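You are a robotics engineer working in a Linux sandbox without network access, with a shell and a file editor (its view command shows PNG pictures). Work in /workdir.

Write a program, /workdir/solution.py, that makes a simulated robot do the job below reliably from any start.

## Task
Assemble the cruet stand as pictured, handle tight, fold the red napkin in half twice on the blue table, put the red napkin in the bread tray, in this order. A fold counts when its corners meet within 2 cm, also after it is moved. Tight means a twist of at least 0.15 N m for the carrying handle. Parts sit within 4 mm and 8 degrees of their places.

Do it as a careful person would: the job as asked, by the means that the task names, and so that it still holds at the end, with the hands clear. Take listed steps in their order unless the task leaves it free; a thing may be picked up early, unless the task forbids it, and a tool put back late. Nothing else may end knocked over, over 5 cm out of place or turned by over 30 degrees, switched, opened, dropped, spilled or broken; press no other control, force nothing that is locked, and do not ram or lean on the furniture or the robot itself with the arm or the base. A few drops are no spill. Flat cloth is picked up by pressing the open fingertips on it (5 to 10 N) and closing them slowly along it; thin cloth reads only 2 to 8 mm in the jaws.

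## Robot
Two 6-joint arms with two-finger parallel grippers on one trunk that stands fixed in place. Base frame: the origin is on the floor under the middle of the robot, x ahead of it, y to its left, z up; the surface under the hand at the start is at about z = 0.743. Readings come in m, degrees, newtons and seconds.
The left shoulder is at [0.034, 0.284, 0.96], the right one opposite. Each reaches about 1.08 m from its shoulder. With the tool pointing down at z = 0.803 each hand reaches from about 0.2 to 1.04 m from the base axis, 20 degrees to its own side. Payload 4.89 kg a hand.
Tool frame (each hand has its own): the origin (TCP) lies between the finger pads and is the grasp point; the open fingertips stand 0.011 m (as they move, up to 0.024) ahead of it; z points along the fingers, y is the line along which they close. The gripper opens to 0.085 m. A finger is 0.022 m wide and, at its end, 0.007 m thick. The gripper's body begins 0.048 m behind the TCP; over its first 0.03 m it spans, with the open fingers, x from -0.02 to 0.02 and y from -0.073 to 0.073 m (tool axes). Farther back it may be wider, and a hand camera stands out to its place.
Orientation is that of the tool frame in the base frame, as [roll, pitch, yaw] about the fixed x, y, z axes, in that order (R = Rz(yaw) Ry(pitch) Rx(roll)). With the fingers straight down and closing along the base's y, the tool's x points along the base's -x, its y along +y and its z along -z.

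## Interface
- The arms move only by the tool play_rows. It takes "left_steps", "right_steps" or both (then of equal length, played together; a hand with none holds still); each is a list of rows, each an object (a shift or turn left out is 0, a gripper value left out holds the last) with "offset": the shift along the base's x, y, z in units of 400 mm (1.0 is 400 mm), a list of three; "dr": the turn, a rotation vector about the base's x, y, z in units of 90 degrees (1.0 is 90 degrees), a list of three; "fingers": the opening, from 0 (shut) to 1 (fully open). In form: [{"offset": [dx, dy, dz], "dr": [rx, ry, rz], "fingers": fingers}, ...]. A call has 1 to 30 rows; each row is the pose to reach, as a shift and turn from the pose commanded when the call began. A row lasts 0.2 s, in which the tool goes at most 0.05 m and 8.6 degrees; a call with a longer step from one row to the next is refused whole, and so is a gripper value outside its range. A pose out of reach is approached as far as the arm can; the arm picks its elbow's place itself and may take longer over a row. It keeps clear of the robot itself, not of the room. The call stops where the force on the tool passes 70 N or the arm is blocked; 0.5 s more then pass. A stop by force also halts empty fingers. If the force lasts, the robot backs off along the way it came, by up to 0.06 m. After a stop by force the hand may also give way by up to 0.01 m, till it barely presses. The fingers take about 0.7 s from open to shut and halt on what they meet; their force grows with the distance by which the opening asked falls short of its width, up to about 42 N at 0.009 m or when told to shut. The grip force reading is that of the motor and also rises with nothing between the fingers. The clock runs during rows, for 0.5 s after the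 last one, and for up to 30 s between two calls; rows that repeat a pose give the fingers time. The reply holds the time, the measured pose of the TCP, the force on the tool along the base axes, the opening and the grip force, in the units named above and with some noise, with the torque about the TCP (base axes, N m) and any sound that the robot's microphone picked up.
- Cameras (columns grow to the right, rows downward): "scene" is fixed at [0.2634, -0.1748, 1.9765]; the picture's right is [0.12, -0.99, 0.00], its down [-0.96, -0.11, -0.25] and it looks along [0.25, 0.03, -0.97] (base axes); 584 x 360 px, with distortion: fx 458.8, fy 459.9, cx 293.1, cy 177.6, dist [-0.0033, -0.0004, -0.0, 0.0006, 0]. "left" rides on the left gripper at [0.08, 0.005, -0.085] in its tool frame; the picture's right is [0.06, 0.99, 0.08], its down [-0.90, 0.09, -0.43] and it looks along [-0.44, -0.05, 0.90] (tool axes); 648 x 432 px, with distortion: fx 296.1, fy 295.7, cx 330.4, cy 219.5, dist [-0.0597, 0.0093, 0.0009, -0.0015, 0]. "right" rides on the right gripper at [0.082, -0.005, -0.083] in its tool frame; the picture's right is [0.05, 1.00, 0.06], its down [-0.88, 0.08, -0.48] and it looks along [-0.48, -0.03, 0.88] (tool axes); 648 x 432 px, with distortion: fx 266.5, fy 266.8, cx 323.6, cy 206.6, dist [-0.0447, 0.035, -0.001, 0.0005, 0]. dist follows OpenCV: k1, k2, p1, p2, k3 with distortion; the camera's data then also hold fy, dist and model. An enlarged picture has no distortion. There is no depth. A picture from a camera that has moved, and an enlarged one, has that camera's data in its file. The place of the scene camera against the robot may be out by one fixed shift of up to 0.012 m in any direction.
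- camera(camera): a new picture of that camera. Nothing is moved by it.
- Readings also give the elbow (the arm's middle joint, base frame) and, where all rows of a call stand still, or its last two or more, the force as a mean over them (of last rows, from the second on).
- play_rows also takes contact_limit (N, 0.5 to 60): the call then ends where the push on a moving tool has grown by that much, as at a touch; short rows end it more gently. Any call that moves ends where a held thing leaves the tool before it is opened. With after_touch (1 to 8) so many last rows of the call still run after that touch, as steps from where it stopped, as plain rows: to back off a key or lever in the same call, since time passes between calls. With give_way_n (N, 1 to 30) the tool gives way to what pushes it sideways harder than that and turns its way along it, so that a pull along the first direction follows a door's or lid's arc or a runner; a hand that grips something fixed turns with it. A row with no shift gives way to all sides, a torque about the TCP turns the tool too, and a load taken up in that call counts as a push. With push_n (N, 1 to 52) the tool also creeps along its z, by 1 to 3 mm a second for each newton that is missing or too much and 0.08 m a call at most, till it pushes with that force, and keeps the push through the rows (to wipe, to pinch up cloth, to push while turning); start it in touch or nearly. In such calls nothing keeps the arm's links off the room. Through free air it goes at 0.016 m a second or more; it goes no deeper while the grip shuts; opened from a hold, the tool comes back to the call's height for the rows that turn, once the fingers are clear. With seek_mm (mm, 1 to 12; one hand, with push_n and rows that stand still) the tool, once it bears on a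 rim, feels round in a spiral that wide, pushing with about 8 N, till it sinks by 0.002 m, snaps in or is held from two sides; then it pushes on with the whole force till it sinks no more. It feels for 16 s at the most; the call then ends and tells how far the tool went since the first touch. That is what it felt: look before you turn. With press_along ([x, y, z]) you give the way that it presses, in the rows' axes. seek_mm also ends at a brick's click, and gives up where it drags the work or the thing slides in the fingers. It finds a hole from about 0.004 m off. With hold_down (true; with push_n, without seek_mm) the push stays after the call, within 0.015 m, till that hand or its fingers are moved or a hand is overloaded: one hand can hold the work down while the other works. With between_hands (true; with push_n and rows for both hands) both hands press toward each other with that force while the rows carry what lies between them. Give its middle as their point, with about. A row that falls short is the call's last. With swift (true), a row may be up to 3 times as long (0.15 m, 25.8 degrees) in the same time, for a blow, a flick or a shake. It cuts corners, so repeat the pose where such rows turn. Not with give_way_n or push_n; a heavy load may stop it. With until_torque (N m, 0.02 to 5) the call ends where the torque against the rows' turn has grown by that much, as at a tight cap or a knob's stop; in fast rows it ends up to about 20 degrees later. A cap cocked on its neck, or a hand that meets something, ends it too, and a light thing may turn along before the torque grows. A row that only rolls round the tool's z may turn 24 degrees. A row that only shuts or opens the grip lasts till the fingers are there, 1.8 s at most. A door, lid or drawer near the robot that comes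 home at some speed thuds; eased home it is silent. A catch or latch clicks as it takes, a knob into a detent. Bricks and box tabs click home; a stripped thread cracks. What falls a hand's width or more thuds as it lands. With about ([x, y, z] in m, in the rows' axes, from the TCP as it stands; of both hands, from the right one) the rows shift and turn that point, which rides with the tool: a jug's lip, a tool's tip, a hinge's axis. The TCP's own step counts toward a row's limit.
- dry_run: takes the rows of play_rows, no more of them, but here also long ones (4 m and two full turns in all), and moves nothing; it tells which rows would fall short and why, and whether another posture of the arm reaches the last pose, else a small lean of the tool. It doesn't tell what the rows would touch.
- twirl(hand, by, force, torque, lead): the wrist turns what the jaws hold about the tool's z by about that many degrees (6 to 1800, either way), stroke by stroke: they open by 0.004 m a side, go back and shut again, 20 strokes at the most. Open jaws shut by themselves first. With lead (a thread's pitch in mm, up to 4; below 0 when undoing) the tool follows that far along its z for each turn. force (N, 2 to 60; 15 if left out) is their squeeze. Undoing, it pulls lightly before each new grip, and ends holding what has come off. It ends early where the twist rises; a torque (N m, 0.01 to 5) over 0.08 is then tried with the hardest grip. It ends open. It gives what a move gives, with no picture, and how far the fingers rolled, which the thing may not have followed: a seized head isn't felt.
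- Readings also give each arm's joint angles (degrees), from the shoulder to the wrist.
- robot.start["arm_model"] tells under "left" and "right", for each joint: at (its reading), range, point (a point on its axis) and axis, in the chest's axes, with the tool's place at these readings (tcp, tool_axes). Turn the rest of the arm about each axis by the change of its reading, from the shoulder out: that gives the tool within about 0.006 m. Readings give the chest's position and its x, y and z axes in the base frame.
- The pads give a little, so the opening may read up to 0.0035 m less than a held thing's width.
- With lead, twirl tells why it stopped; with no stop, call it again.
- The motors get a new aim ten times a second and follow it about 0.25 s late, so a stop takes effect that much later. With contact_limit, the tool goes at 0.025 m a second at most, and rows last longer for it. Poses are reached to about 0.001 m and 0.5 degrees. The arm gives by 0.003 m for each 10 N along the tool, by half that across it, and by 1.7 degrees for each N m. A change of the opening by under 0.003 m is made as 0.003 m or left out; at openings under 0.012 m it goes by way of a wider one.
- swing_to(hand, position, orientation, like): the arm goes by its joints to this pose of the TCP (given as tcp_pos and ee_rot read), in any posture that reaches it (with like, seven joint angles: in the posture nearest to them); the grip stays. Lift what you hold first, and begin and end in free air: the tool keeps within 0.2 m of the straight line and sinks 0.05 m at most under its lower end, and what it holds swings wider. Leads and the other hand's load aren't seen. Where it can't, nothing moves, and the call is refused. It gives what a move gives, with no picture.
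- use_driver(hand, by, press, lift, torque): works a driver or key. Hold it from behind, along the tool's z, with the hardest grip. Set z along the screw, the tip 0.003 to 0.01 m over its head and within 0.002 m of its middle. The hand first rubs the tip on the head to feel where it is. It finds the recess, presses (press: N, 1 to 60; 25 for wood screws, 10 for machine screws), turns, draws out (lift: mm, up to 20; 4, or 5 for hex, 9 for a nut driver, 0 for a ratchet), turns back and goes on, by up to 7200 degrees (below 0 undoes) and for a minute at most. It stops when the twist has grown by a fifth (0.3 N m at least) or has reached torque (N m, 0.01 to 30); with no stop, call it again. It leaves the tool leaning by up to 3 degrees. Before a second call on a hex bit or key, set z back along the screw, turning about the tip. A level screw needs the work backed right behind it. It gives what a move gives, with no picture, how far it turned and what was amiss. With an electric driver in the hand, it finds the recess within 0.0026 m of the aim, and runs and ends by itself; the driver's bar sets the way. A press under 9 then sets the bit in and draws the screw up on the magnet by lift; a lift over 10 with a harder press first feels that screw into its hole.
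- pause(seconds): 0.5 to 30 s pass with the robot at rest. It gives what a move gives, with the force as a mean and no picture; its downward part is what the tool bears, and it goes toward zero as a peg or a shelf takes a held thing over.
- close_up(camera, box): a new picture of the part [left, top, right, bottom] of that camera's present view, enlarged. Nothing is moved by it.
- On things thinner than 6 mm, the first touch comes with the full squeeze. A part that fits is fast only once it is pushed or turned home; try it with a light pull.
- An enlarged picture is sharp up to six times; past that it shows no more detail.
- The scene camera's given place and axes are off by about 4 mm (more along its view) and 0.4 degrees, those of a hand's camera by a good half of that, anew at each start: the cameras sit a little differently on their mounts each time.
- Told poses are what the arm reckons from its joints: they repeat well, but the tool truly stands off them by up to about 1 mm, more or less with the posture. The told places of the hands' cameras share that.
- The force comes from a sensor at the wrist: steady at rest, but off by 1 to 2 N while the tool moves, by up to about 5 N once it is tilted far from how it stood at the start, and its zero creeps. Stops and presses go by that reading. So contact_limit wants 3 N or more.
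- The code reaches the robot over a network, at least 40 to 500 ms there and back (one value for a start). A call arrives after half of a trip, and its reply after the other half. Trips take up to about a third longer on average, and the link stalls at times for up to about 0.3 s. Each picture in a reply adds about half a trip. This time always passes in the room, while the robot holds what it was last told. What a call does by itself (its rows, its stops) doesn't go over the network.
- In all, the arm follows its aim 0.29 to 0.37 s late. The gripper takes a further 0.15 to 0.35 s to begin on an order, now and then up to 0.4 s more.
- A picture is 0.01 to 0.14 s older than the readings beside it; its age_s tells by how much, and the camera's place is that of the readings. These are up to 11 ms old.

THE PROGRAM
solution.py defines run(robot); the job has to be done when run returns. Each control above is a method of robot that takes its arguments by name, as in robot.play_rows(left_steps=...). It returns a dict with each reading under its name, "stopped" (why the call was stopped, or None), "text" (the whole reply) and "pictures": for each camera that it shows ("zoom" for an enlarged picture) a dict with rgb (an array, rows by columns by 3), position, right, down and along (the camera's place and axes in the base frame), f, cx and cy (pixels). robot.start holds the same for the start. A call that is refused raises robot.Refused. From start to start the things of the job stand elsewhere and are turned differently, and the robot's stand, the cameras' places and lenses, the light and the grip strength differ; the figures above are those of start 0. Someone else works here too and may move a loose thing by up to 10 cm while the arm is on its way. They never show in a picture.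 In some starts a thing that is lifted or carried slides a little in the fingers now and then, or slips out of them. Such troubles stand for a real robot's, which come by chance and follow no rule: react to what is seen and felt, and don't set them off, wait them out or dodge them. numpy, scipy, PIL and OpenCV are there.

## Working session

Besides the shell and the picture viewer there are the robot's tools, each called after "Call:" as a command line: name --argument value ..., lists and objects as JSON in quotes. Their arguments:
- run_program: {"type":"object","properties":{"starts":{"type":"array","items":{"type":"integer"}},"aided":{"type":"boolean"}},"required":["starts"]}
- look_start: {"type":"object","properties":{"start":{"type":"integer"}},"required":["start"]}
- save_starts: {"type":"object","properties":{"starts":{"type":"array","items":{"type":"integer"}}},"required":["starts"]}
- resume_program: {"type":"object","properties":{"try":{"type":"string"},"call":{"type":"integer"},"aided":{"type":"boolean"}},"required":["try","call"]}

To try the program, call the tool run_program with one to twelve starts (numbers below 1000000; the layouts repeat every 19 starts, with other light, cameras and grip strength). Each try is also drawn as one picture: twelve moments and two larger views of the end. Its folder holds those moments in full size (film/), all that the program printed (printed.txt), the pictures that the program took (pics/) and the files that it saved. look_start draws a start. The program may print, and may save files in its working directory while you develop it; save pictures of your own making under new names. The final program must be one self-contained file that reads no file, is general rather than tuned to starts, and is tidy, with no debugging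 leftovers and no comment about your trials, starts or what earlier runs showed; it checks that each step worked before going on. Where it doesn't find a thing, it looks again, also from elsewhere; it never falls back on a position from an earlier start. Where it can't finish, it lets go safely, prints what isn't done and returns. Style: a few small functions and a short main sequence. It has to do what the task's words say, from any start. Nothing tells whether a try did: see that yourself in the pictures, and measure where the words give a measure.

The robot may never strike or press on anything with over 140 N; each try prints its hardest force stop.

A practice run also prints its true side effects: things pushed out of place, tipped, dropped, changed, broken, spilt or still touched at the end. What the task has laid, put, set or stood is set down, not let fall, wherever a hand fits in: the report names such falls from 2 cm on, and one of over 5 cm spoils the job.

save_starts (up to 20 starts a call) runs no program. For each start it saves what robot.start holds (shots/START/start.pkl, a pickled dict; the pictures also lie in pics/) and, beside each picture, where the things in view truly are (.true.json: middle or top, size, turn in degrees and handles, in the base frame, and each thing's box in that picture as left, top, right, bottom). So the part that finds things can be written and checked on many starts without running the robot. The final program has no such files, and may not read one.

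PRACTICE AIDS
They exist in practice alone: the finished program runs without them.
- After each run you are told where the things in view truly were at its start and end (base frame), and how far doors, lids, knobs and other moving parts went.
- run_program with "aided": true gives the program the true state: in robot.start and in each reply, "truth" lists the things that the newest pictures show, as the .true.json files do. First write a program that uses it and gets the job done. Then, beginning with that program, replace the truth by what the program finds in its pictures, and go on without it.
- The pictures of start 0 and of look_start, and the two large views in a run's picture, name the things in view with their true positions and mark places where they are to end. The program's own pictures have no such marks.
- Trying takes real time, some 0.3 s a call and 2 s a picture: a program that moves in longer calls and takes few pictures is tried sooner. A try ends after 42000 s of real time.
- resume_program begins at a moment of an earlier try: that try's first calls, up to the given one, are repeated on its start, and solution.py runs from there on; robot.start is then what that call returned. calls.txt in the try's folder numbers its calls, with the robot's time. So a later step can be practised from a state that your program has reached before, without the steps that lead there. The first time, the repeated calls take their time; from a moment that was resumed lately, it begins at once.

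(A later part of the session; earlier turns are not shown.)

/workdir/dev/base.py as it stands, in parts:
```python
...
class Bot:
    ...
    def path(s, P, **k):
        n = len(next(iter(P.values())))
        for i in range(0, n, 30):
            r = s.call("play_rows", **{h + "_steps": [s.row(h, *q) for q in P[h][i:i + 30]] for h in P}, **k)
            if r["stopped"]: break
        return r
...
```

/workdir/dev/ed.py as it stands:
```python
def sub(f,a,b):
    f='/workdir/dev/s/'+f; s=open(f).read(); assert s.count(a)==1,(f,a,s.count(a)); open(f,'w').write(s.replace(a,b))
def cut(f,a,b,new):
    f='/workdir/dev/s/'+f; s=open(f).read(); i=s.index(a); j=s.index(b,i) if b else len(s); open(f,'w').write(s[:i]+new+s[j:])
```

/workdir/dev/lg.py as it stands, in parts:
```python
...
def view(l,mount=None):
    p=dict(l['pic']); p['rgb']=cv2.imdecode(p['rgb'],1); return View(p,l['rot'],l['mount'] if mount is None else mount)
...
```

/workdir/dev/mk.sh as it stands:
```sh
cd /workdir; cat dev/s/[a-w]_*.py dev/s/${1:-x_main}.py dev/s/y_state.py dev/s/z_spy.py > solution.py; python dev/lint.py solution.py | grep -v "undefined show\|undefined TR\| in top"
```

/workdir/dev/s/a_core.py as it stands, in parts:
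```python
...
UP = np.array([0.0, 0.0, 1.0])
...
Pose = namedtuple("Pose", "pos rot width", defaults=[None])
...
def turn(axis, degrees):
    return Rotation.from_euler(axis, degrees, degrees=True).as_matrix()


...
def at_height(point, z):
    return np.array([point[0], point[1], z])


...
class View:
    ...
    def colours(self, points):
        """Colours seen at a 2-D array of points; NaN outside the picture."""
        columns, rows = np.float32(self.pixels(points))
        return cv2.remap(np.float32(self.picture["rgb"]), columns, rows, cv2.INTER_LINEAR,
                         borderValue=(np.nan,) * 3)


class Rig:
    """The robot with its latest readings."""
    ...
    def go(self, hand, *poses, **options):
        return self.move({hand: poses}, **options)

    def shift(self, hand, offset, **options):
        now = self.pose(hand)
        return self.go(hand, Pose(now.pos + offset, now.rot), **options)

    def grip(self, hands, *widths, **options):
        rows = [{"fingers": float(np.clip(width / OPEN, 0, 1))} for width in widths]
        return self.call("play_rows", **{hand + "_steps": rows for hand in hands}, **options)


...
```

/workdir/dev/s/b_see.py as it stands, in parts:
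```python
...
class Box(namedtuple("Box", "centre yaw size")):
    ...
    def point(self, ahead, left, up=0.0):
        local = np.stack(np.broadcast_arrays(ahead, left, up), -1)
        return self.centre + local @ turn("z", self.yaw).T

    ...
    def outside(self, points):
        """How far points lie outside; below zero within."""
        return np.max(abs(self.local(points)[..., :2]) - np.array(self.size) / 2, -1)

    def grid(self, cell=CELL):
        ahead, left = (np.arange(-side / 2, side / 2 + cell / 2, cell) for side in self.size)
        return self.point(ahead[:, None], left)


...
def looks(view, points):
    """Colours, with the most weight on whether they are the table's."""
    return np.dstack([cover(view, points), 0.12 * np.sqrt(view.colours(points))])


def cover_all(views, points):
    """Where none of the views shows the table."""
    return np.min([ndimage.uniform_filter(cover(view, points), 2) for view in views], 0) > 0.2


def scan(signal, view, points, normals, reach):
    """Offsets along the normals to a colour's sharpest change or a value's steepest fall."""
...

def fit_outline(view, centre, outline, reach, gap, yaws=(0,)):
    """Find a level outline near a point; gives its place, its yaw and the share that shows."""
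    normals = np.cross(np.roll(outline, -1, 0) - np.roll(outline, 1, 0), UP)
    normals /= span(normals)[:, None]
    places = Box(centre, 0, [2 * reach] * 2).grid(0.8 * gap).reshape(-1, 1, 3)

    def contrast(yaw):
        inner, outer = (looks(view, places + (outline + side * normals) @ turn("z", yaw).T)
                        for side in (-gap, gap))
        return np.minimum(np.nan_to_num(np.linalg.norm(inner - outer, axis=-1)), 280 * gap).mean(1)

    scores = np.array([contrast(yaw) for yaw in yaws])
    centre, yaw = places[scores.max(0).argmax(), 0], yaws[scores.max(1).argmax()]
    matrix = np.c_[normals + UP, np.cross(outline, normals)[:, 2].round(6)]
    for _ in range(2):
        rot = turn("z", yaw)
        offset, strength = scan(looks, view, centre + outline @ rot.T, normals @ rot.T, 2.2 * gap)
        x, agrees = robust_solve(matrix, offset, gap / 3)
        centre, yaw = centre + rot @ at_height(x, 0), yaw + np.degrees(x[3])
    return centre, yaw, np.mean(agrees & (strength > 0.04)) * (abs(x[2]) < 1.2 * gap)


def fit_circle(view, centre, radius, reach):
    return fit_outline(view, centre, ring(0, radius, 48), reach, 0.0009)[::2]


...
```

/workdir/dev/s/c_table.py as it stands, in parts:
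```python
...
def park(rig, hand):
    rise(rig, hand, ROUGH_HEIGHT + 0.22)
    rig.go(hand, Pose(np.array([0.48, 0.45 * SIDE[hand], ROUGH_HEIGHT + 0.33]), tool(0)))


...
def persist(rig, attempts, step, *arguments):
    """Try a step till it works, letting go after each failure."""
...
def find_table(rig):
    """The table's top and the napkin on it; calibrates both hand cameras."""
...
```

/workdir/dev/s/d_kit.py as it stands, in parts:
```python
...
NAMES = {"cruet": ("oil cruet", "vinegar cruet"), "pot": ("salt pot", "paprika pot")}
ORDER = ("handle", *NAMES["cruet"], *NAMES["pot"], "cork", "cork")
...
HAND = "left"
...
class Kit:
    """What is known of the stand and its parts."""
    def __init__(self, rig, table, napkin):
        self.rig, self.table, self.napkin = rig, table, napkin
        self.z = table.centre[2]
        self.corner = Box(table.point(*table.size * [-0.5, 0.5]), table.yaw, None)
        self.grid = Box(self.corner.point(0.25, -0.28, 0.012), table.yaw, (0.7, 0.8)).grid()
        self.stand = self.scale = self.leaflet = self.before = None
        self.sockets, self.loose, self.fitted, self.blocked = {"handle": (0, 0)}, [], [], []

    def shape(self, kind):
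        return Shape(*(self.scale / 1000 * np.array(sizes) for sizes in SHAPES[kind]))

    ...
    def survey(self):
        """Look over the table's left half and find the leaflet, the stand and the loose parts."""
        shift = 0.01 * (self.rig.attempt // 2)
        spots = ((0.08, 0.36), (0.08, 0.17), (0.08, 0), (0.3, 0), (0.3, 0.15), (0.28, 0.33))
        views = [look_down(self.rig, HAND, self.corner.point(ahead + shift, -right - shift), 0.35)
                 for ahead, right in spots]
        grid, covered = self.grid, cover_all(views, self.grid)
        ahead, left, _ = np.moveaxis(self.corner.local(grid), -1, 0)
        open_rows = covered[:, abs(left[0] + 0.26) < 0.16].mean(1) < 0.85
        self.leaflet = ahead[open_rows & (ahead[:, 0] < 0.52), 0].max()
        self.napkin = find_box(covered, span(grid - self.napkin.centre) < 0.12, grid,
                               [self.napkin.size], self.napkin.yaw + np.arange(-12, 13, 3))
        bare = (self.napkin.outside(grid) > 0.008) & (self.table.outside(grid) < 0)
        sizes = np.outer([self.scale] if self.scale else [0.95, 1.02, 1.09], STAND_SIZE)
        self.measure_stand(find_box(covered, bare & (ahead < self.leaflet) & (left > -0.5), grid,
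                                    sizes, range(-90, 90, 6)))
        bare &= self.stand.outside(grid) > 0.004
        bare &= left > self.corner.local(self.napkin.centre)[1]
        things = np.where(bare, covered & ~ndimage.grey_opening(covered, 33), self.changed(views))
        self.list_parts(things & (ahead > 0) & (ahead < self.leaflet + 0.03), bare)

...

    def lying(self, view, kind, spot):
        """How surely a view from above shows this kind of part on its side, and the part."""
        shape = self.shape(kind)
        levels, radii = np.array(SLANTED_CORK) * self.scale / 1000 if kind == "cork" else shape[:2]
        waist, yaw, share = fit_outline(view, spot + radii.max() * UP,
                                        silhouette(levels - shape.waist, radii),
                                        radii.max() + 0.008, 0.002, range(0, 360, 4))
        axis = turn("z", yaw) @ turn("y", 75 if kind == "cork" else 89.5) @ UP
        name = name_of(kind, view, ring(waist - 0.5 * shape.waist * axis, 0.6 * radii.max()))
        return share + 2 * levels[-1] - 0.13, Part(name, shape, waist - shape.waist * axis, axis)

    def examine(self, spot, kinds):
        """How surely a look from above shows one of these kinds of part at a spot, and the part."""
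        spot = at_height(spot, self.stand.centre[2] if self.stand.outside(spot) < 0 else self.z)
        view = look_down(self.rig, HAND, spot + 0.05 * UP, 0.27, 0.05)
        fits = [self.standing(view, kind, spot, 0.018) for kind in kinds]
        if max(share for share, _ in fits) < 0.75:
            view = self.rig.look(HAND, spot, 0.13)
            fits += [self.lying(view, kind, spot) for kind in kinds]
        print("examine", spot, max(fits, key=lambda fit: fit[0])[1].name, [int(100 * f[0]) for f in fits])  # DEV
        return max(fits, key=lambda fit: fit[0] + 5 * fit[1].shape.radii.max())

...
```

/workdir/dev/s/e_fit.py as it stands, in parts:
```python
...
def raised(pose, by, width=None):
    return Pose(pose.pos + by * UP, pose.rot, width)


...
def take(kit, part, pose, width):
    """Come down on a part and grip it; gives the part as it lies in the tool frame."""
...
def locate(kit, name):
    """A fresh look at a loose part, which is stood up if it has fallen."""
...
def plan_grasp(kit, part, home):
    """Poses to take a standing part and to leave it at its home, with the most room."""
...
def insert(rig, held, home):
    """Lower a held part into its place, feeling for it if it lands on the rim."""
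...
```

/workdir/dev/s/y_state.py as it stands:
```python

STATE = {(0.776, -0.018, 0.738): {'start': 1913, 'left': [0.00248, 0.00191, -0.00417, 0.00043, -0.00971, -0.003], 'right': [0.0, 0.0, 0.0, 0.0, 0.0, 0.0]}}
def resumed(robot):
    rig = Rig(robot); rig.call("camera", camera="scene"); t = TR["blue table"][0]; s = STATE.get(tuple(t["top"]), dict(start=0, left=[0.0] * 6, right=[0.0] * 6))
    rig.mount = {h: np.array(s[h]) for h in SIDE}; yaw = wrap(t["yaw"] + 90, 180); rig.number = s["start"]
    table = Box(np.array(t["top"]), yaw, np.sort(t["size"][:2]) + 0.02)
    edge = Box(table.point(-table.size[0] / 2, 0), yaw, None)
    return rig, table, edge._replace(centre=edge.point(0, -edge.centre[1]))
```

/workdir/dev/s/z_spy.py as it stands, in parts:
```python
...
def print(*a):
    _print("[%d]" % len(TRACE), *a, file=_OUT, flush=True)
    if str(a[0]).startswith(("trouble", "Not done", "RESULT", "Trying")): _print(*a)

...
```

```bash
cd /workdir/dev && cat > /tmp/e.py <<'E'
import sys; sys.path.insert(0,'/workdir/dev')
from ed import *
sub('b_see.py','def fit_outline(view, centre, outline, reach, gap, yaws=(0,)):','def fit_outline(signal, view, centre, outline, reach, gap, yaws=(0,)):')
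sub('b_see.py','inner, outer = (looks(view, places','inner, outer = (signal(view, places')
sub('b_see.py','scan(looks, view, centre + outline','scan(signal, view, centre + outline')
sub('b_see.py','return fit_outline(view, centre, ring','return fit_outline(looks, view, centre, ring')
sub('b_see.py','''def cover_all(views, points):''','''def past_checks(view, napkin):
    """A way to read colours that is blind to the difference between the napkin's checks."""
    cloth = np.sqrt(view.colours(napkin.grid()))
    dark, light = np.nanquantile(cloth, [0.15, 0.85], (0, 1))
    checks = (light - dark) / np.linalg.norm(light - dark)
    return lambda view, points: 0.3 * np.cross(np.sqrt(view.colours(points)), checks)


def cover_all(views, points):''')
sub('d_kit.py','self.stand = self.scale = self.leaflet = self.before = None','self.stand = self.scale = self.leaflet = self.before = self.past_checks = None')
sub('d_kit.py','''        bare = (self.napkin.outside(grid) > 0.008)''','''        self.past_checks = self.past_checks or past_checks(views[0], self.napkin)
        bare = (self.napkin.outside(grid) > 0.008)''')
sub('d_kit.py','def lying(self, view, kind, spot):','def lying(self, signal, view, kind, spot):')
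sub('d_kit.py','fit_outline(view, spot + radii.max() * UP,','fit_outline(signal, view, spot + radii.max() * UP,')
sub('d_kit.py','''            fits += [self.lying(view, kind, spot) for kind in kinds]''','''            signals = [looks] + [self.past_checks] * int(self.napkin.outside(spot) < 0.04)
            fits += [self.lying(signal, view, kind, spot) for signal in signals for kind in kinds]''')
E
python /tmp/e.py; cat > s/x_drop2.py <<'E'


def run(robot):
    """Practice only: lay parts on the napkin first, so that finding them there gets tried."""
    rig = Rig(robot); rng = np.random.default_rng(int(robot.start["left_tcp_pos"][0] * 1e4))
    try:
        table, napkin = find_table(rig)
        kit = Kit(rig, table, napkin); kit.survey()
        first = ("handle", *NAMES["cruet"], *NAMES["pot"], "cork")[rng.integers(6)]
        for name, ahead in ((first, -0.02), ("cork", -0.11)):
            try:
                part = locate(kit, name); start, _ = plan_grasp(kit, part, part.foot); lo = start.pos - part.foot - 0.02 * UP
                take(kit, part, start, part.shape.width); kit.loose = [p for p in kit.loose if p is not part]
                goal = at_height(kit.napkin.point(ahead, rng.uniform(0.10, 0.15)), kit.z); d = goal - part.foot
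                way = rng.uniform(-130, -50) if name != "cork" else rng.uniform(-180, 180)
                R = turn("z", way) @ turn("y", 20 if name == "handle" else 55) @ turn("z", -way)
                rig.go(HAND, raised(start, 0.16), Pose(start.pos + d + 0.16 * UP, start.rot), Pose(start.pos + d + 0.05 * UP, start.rot))
                rig.go(HAND, Pose(start.pos + d - lo + R @ lo + 0.03 * UP, R @ start.rot), contact_limit=15)
                rig.grip([HAND], 0.07); rig.shift(HAND, 0.1 * UP)
            except Failed as trouble:
                print("drop", trouble)
        print("RESULT dropped", first, "at call", len(TRACE))
        kit.survey()
        for name in ORDER[:-2]:
            persist(rig, 6, fit_part, kit, name)
        for name in NAMES["cruet"]:
            persist(rig, 6, fit_cork, kit, name)
        park(rig, HAND)
    except Failed as trouble:
        print("Not done:", trouble)
E
sh mk.sh x_drop2
```

```text
unused: ['assemble', 'front_edge', 'fold_once', 'fold_again', 'turn_to_edge', 'lay_in_tray', 'lies_in_tray', 'resumed'] lines 1319
```

Call:
run_program --starts '[1900,1901,1903,1905,1907,1909]' --aided true

```text
start 1900: the program ran to its end; ended at 1148 s after 580 calls; force stops 0; side effects: none; picture: runs/065_start1900/film.png
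truly, at the start (base frame, m): cruet stand middle [0.725, 0.13, 0.761], turned -89.0 degrees; oil cruet middle [0.518, 0.238, 0.79], turned -88.0 degrees; vinegar cruet middle [0.522, 0.064, 0.79], turned -60.0 degrees; salt pot middle [0.473, 0.335, 0.769], turned -161.0 degrees; paprika pot middle [0.745, 0.257, 0.769], turned -8.0 degrees; cork stopper middle [0.603, 0.098, 0.754], turned -31.0 degrees; cork stopper middle [0.55, 0.143, 0.754], turned 101.0 degrees; carrying handle middle [0.686, 0.255, 0.805], turned -67.0 degrees; red napkin middle [0.599, -0.171, 0.743], its own corners [[0.443, 0.006, 0.744], [0.425, -0.316, 0.744], [0.747, -0.342, 0.744], [0.765, -0.019, 0.744]], 100% lying open; blue table top [0.711, -0.152, 0.743], turned -93.0 degrees; bread tray inside top [0.647, -0.499, 0.748], turned -109.0 degrees; bread tray middle [0.647, -0.499, 0.756], turned -109.0 degrees; red tape gun middle [0.634, 0.468, 0.772], turned 8.0 degrees; cruet leaflet middle [0.928, 0.116, 0.874], turned -93.0 degrees
truly, at the end (base frame, m): cruet stand middle [0.731, 0.127, 0.761], turned -85.0 degrees; oil cruet middle [0.759, 0.172, 0.801], turned -123.0 degrees; vinegar cruet middle [0.767, 0.086, 0.801], turned -114.0 degrees; salt pot middle [0.693, 0.166, 0.78], turned -154.0 degrees; paprika pot middle [0.7, 0.081, 0.78], turned 119.0 degrees; cork stopper middle [0.767, 0.086, 0.849], turned 143.0 degrees; cork stopper middle [0.759, 0.172, 0.849], turned -148.0 degrees; carrying handle middle [0.731, 0.127, 0.831], turned 43.0 degrees; red napkin middle [0.6, -0.169, 0.743], its own corners [[0.445, 0.01, 0.744], [0.425, -0.313, 0.744], [0.745, -0.341, 0.744], [0.767, -0.018, 0.744]], 100% lying open; blue table top [0.711, -0.152, 0.743], turned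 -93.0 degrees; bread tray inside top [0.647, -0.499, 0.748], turned -109.0 degrees; red tape gun middle [0.634, 0.468, 0.772], turned 8.0 degrees; bread tray middle [0.647, -0.499, 0.756], turned -109.0 degrees; tumbler middle [0.794, 0.557, 0.789], turned -8.0 degrees; brown carton back bottom flap middle [0.563, 0.752, 0.754], turned to 0.0 degrees (shut 90.0, open 0.0)
truly, parts that move: brown carton right bottom flap turns from 90 (shut) to 0 (open) degrees: -0 at the start, -0 to -0 on the way, -0 at the end; brown carton back bottom flap turns from 90 (shut) to 0 (open) degrees: 0 at the start, 0 to 0 on the way, 0 at the end; brown carton right wall turns from 90 (shut) to 0 (open) degrees: 2 at the start, 2 to 2 on the way, 2 at the end
RESULT dropped oil cruet at call 82
Trying again: the oil cruet slipped out of the fingers
Trying again: the vinegar cruet slipped out of the fingers
Trying again: the paprika pot slipped out of the fingers
Trying again: the way to the cork is blocked
Trying again: the cork slipped out of the fingers

start 1901: the program ran to its end; ended at 1237 s after 564 calls; force stops 0; side effects: none; picture: runs/065_start1901/film.png
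truly, at the start (base frame, m): cruet stand middle [0.857, 0.208, 0.753], turned -96.0 degrees; oil cruet middle [0.894, 0.345, 0.782], turned 122.0 degrees; vinegar cruet middle [0.723, 0.259, 0.782], turned 52.0 degrees; salt pot middle [0.661, 0.138, 0.761], turned 50.0 degrees; paprika pot middle [0.645, 0.358, 0.761], turned -146.0 degrees; cork stopper middle [0.733, 0.132, 0.746], turned 115.0 degrees; cork stopper middle [0.585, 0.222, 0.746], turned -66.0 degrees; carrying handle middle [0.817, 0.378, 0.798], turned -111.0 degrees; red napkin middle [0.766, -0.105, 0.735], its own corners [[0.603, 0.066, 0.735], [0.597, -0.256, 0.735], [0.92, -0.269, 0.735], [0.926, 0.054, 0.735]], 100% lying open; blue table top [0.85, -0.074, 0.735], turned -92.0 degrees; bread tray inside top [0.709, -0.395, 0.74], turned -107.0 degrees; bread tray middle [0.709, -0.395, 0.747], turned -107.0 degrees
truly, at the end (base frame, m): cruet stand middle [0.857, 0.208, 0.753], turned -96.0 degrees; oil cruet middle [0.893, 0.248, 0.794], turned -98.0 degrees; vinegar cruet middle [0.883, 0.162, 0.794], turned 55.0 degrees; salt pot middle [0.825, 0.255, 0.773], turned 50.0 degrees; paprika pot middle [0.816, 0.169, 0.773], turned -146.0 degrees; cork stopper middle [0.893, 0.248, 0.841], turned 118.0 degrees; cork stopper middle [0.656, 0.024, 0.744], turned -79.0 degrees; carrying handle middle [0.857, 0.208, 0.823], turned -55.0 degrees; red napkin middle [0.768, -0.101, 0.735], its own corners [[0.61, 0.073, 0.735], [0.596, -0.249, 0.736], [0.919, -0.269, 0.735], [0.931, 0.054, 0.735]], 100% lying open; blue table top [0.85, -0.074, 0.735], turned -92.0 degrees; bread tray inside top [0.709, -0.395, 0.74], turned -107.0 degrees; cruet leaflet middle [1.062, 0.198, 0.872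], turned -92.0 degrees; tumbler middle [0.885, 0.543, 0.781], turned -119.0 degrees; bread tray middle [0.709, -0.395, 0.747], turned -107.0 degrees
truly, parts that move: brown carton right top flap turns from 90 (shut) to 0 (open) degrees: -0 at the start, -0 to -0 on the way, -0 at the end
RESULT dropped oil cruet at call 82
Trying again: the cork is not in the fingers
Trying again: the cork is not found
Trying again: the cork is not found
Trying again: the cork is not found
Trying again: the cork is not found
Not done: the cork is not found

start 1903: the program ran to its end; ended at 615 s after 312 calls; force stops 0; side effects: none; picture: runs/065_start1903/film.png
truly, at the start (base frame, m): cruet stand middle [0.766, 0.242, 0.765], turned -93.0 degrees; oil cruet middle [0.637, 0.208, 0.795], turned -175.0 degrees; vinegar cruet middle [0.552, 0.315, 0.795], turned -93.0 degrees; salt pot middle [0.508, 0.183, 0.773], turned -155.0 degrees; paprika pot middle [0.619, 0.441, 0.773], turned -171.0 degrees; cork stopper middle [0.474, 0.315, 0.758], turned 163.0 degrees; cork stopper middle [0.543, 0.399, 0.758], turned 164.0 degrees; carrying handle middle [0.72, 0.397, 0.811], turned -141.0 degrees; red napkin middle [0.681, -0.067, 0.747], its own corners [[0.509, 0.095, 0.747], [0.521, -0.228, 0.747], [0.844, -0.222, 0.747], [0.832, 0.101, 0.747]], 100% lying open; blue table top [0.76, -0.032, 0.746], turned -89.0 degrees; bread tray inside top [0.745, -0.386, 0.751], turned -66.0 degrees; bread tray middle [0.745, -0.386, 0.758], turned -66.0 degrees; craft bottle middle [0.514, 0.587, 0.802], turned 176.0 degrees; red tape gun middle [0.602, 0.654, 0.775], turned -26.0 degrees
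truly, at the end (base frame, m): cruet stand middle [0.766, 0.242, 0.765], turned -87.0 degrees; oil cruet middle [0.795, 0.289, 0.807], turned -176.0 degrees; vinegar cruet middle [0.801, 0.2, 0.807], turned -94.0 degrees; salt pot middle [0.725, 0.285, 0.785], turned -155.0 degrees; paprika pot middle [0.731, 0.196, 0.785], turned -10.0 degrees; cork stopper middle [0.801, 0.2, 0.856], turned -43.0 degrees; cork stopper middle [0.795, 0.289, 0.856], turned 160.0 degrees; carrying handle middle [0.766, 0.242, 0.837], turned 70.0 degrees; red napkin middle [0.681, -0.067, 0.747], its own corners [[0.509, 0.095, 0.747], [0.521, -0.228, 0.747], [0.844, -0.222, 0.747], [0.832, 0.101, 0.747]], 100% lying open; blue table top [0.76, -0.032, 0.746], turned -89.0 degrees; bread tray inside top [0.745, -0.386, 0.751], turned -66.0 degrees; craft bottle middle [0.514, 0.587, 0.802], turned 176.0 degrees; red tape gun middle [0.602, 0.654, 0.775], turned -26.0 degrees; bread tray middle [0.745, -0.386, 0.758], turned -66.0 degrees
truly, parts that move: brown carton right bottom flap turns from 90 (shut) to 0 (open) degrees: -0 at the start, -0 to -0 on the way, -0 at the end; brown carton right wall turns from 90 (shut) to 0 (open) degrees: 2 at the start, 2 to 2 on the way, 2 at the end
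RESULT dropped paprika pot at call 80

start 1905: the program ran to its end; ended at 713 s after 348 calls; force stops 0; side effects: none; picture: runs/065_start1905/film.png
truly, at the start (base frame, m): cruet stand middle [0.75, 0.206, 0.767], turned -96.0 degrees; oil cruet middle [0.78, 0.426, 0.794], turned -137.0 degrees; vinegar cruet middle [0.63, 0.343, 0.794], turned 48.0 degrees; salt pot middle [0.553, 0.254, 0.774], turned -87.0 degrees; paprika pot middle [0.619, 0.266, 0.774], turned 90.0 degrees; cork stopper middle [0.628, 0.167, 0.76], turned 133.0 degrees; cork stopper middle [0.554, 0.152, 0.76], turned 64.0 degrees; carrying handle middle [0.73, 0.336, 0.808], turned -51.0 degrees; red napkin middle [0.632, -0.091, 0.75], its own corners [[0.447, 0.056, 0.75], [0.486, -0.265, 0.75], [0.808, -0.232, 0.75], [0.768, 0.089, 0.75]], 100% lying open; blue table top [0.746, -0.065, 0.749], turned -89.0 degrees; bread tray inside top [0.589, -0.397, 0.754], turned -87.0 degrees; bread tray middle [0.589, -0.397, 0.762], turned -87.0 degrees; red tape gun middle [0.617, 0.566, 0.778], turned 42.0 degrees
truly, at the end (base frame, m): cruet stand middle [0.75, 0.206, 0.767], turned -94.0 degrees; oil cruet middle [0.782, 0.245, 0.805], turned -135.0 degrees; vinegar cruet middle [0.778, 0.164, 0.805], turned 179.0 degrees; salt pot middle [0.719, 0.249, 0.785], turned 171.0 degrees; paprika pot middle [0.714, 0.168, 0.785], turned 90.0 degrees; cork stopper middle [0.782, 0.245, 0.849], turned 131.0 degrees; cork stopper middle [0.778, 0.164, 0.849], turned -30.0 degrees; carrying handle middle [0.75, 0.206, 0.832], turned -3.0 degrees; red napkin middle [0.634, -0.085, 0.75], its own corners [[0.453, 0.066, 0.75], [0.483, -0.256, 0.75], [0.806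, -0.231, 0.75], [0.774, 0.09, 0.75]], 100% lying open; blue table top [0.746, -0.065, 0.749], turned -89.0 degrees; bread tray inside top [0.589, -0.397, 0.754], turned -87.0 degrees; bread tray middle [0.589, -0.397, 0.762], turned -87.0 degrees; red tape gun middle [0.617, 0.566, 0.778], turned 42.0 degrees
truly, parts that move: brown carton right top flap turns from 90 (shut) to 0 (open) degrees: -0 at the start, -0 to -0 on the way, -0 at the end; brown carton back top flap turns from 90 (shut) to 0 (open) degrees: 0 at the start, 0 to 0 on the way, 0 at the end
RESULT dropped vinegar cruet at call 80
Trying again: the salt pot slipped out of the fingers

start 1907: the program ran to its end; ended at 595 s after 298 calls; force stops 0; side effects: none; picture: runs/065_start1907/film.png
truly, at the start (base frame, m): cruet stand middle [0.879, 0.213, 0.77], turned -95.0 degrees; oil cruet middle [0.639, 0.426, 0.802], turned 56.0 degrees; vinegar cruet middle [0.648, 0.195, 0.802], turned -62.0 degrees; salt pot middle [0.686, 0.3, 0.779], turned 144.0 degrees; paprika pot middle [0.71, 0.382, 0.779], turned 122.0 degrees; cork stopper middle [0.809, 0.386, 0.762], turned -115.0 degrees; cork stopper middle [0.77, 0.244, 0.762], turned 107.0 degrees; carrying handle middle [0.859, 0.344, 0.819], turned -97.0 degrees; red napkin middle [0.798, -0.083, 0.75], its own corners [[0.628, 0.081, 0.75], [0.635, -0.242, 0.75], [0.959, -0.241, 0.75], [0.951, 0.082, 0.75]], 100% lying open; blue table top [0.879, -0.045, 0.75], turned -91.0 degrees; bread tray inside top [0.845, -0.403, 0.755], turned -75.0 degrees; bread tray middle [0.845, -0.403, 0.762], turned -75.0 degrees; red tape gun middle [0.777, 0.674, 0.779], turned 40.0 degrees; preserve jar middle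 [0.92, 0.614, 0.807], turned 176.0 degrees
truly, at the end (base frame, m): cruet stand middle [0.903, 0.194, 0.77], turned -91.0 degrees; oil cruet middle [0.938, 0.24, 0.815], turned 56.0 degrees; vinegar cruet middle [0.938, 0.145, 0.815], turned -63.0 degrees; salt pot middle [0.865, 0.242, 0.792], turned 144.0 degrees; paprika pot middle [0.862, 0.146, 0.792], turned 27.0 degrees; cork stopper middle [0.938, 0.24, 0.867], turned -116.0 degrees; cork stopper middle [0.938, 0.145, 0.867], turned -101.0 degrees; carrying handle middle [0.903, 0.194, 0.847], turned 62.0 degrees; red napkin middle [0.798, -0.083, 0.75], its own corners [[0.628, 0.081, 0.75], [0.635, -0.242, 0.751], [0.959, -0.241, 0.75], [0.951, 0.082, 0.75]], 100% lying open; blue table top [0.879, -0.045, 0.75], turned -91.0 degrees; bread tray inside top [0.845, -0.403, 0.755], turned -75.0 degrees
truly, parts that move: brown carton right top flap turns from 90 (shut) to 0 (open) degrees: -0 at the start, -0 to -0 on the way, -0 at the end
RESULT dropped paprika pot at call 82

start 1909: the program ran to its end; ended at 647 s after 306 calls; force stops 0; side effects: none; picture: runs/065_start1909/film.png
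truly, at the start (base frame, m): cruet stand middle [0.83, 0.075, 0.75], turned -95.0 degrees; oil cruet middle [0.664, 0.243, 0.777], turned -141.0 degrees; vinegar cruet middle [0.879, 0.33, 0.777], turned 54.0 degrees; salt pot middle [0.653, 0.345, 0.757], turned 57.0 degrees; paprika pot middle [0.633, 0.146, 0.757], turned 168.0 degrees; cork stopper middle [0.581, 0.061, 0.743], turned 173.0 degrees; cork stopper middle [0.627, 0.057, 0.743], turned -141.0 degrees; carrying handle middle [0.785, 0.281, 0.791], turned -88.0 degrees; red napkin middle [0.743, -0.179, 0.732], its own corners [[0.583, -0.005, 0.733], [0.571, -0.328, 0.733], [0.894, -0.346, 0.733], [0.906, -0.023, 0.733]], 100% lying open; blue table top [0.825, -0.15, 0.732], turned -93.0 degrees; bread tray inside top [0.755, -0.467, 0.737], turned -94.0 degrees; red tape gun middle [0.779, 0.474, 0.761], turned -4.0 degrees; bread tray middle [0.755, -0.467, 0.745], turned -94.0 degrees
truly, at the end (base frame, m): cruet stand middle [0.83, 0.075, 0.75], turned -93.0 degrees; oil cruet middle [0.861, 0.114, 0.788], turned -141.0 degrees; vinegar cruet middle [0.857, 0.033, 0.788], turned 53.0 degrees; salt pot middle [0.797, 0.117, 0.768], turned 48.0 degrees; paprika pot middle [0.794, 0.036, 0.768], turned 168.0 degrees; cork stopper middle [0.857, 0.033, 0.833], turned -144.0 degrees; cork stopper middle [0.861, 0.114, 0.833], turned -140.0 degrees; carrying handle middle [0.83, 0.075, 0.816], turned 11.0 degrees; red napkin middle [0.743, -0.179, 0.732], its own corners [[0.585, -0.006, 0.733], [0.571, -0.328, 0.733], [0.894, -0.346, 0.733], [0.903, -0.023, 0.733]], 100% lying open; blue table top [0.825, -0.15, 0.732], turned -93.0 degrees; bread tray inside top [0.755, -0.467, 0.737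], turned -94.0 degrees; bread tray middle [0.755, -0.467, 0.745], turned -94.0 degrees
truly, parts that move: brown carton right wall turns from 90 (shut) to 0 (open) degrees: 2 at the start, 2 to 2 on the way, 2 at the end; brown carton right bottom flap turns from 90 (shut) to 0 (open) degrees: -0 at the start, -0 to -0 on the way, -0 at the end; brown carton right top flap turns from 90 (shut) to 0 (open) degrees: -0 at the start, -0 to -0 on the way, -0 at the end; brown carton back bottom flap turns from 90 (shut) to 0 (open) degrees: 0 at the start, 0 to 0 on the way, 0 at the end
RESULT dropped handle at call 82
```

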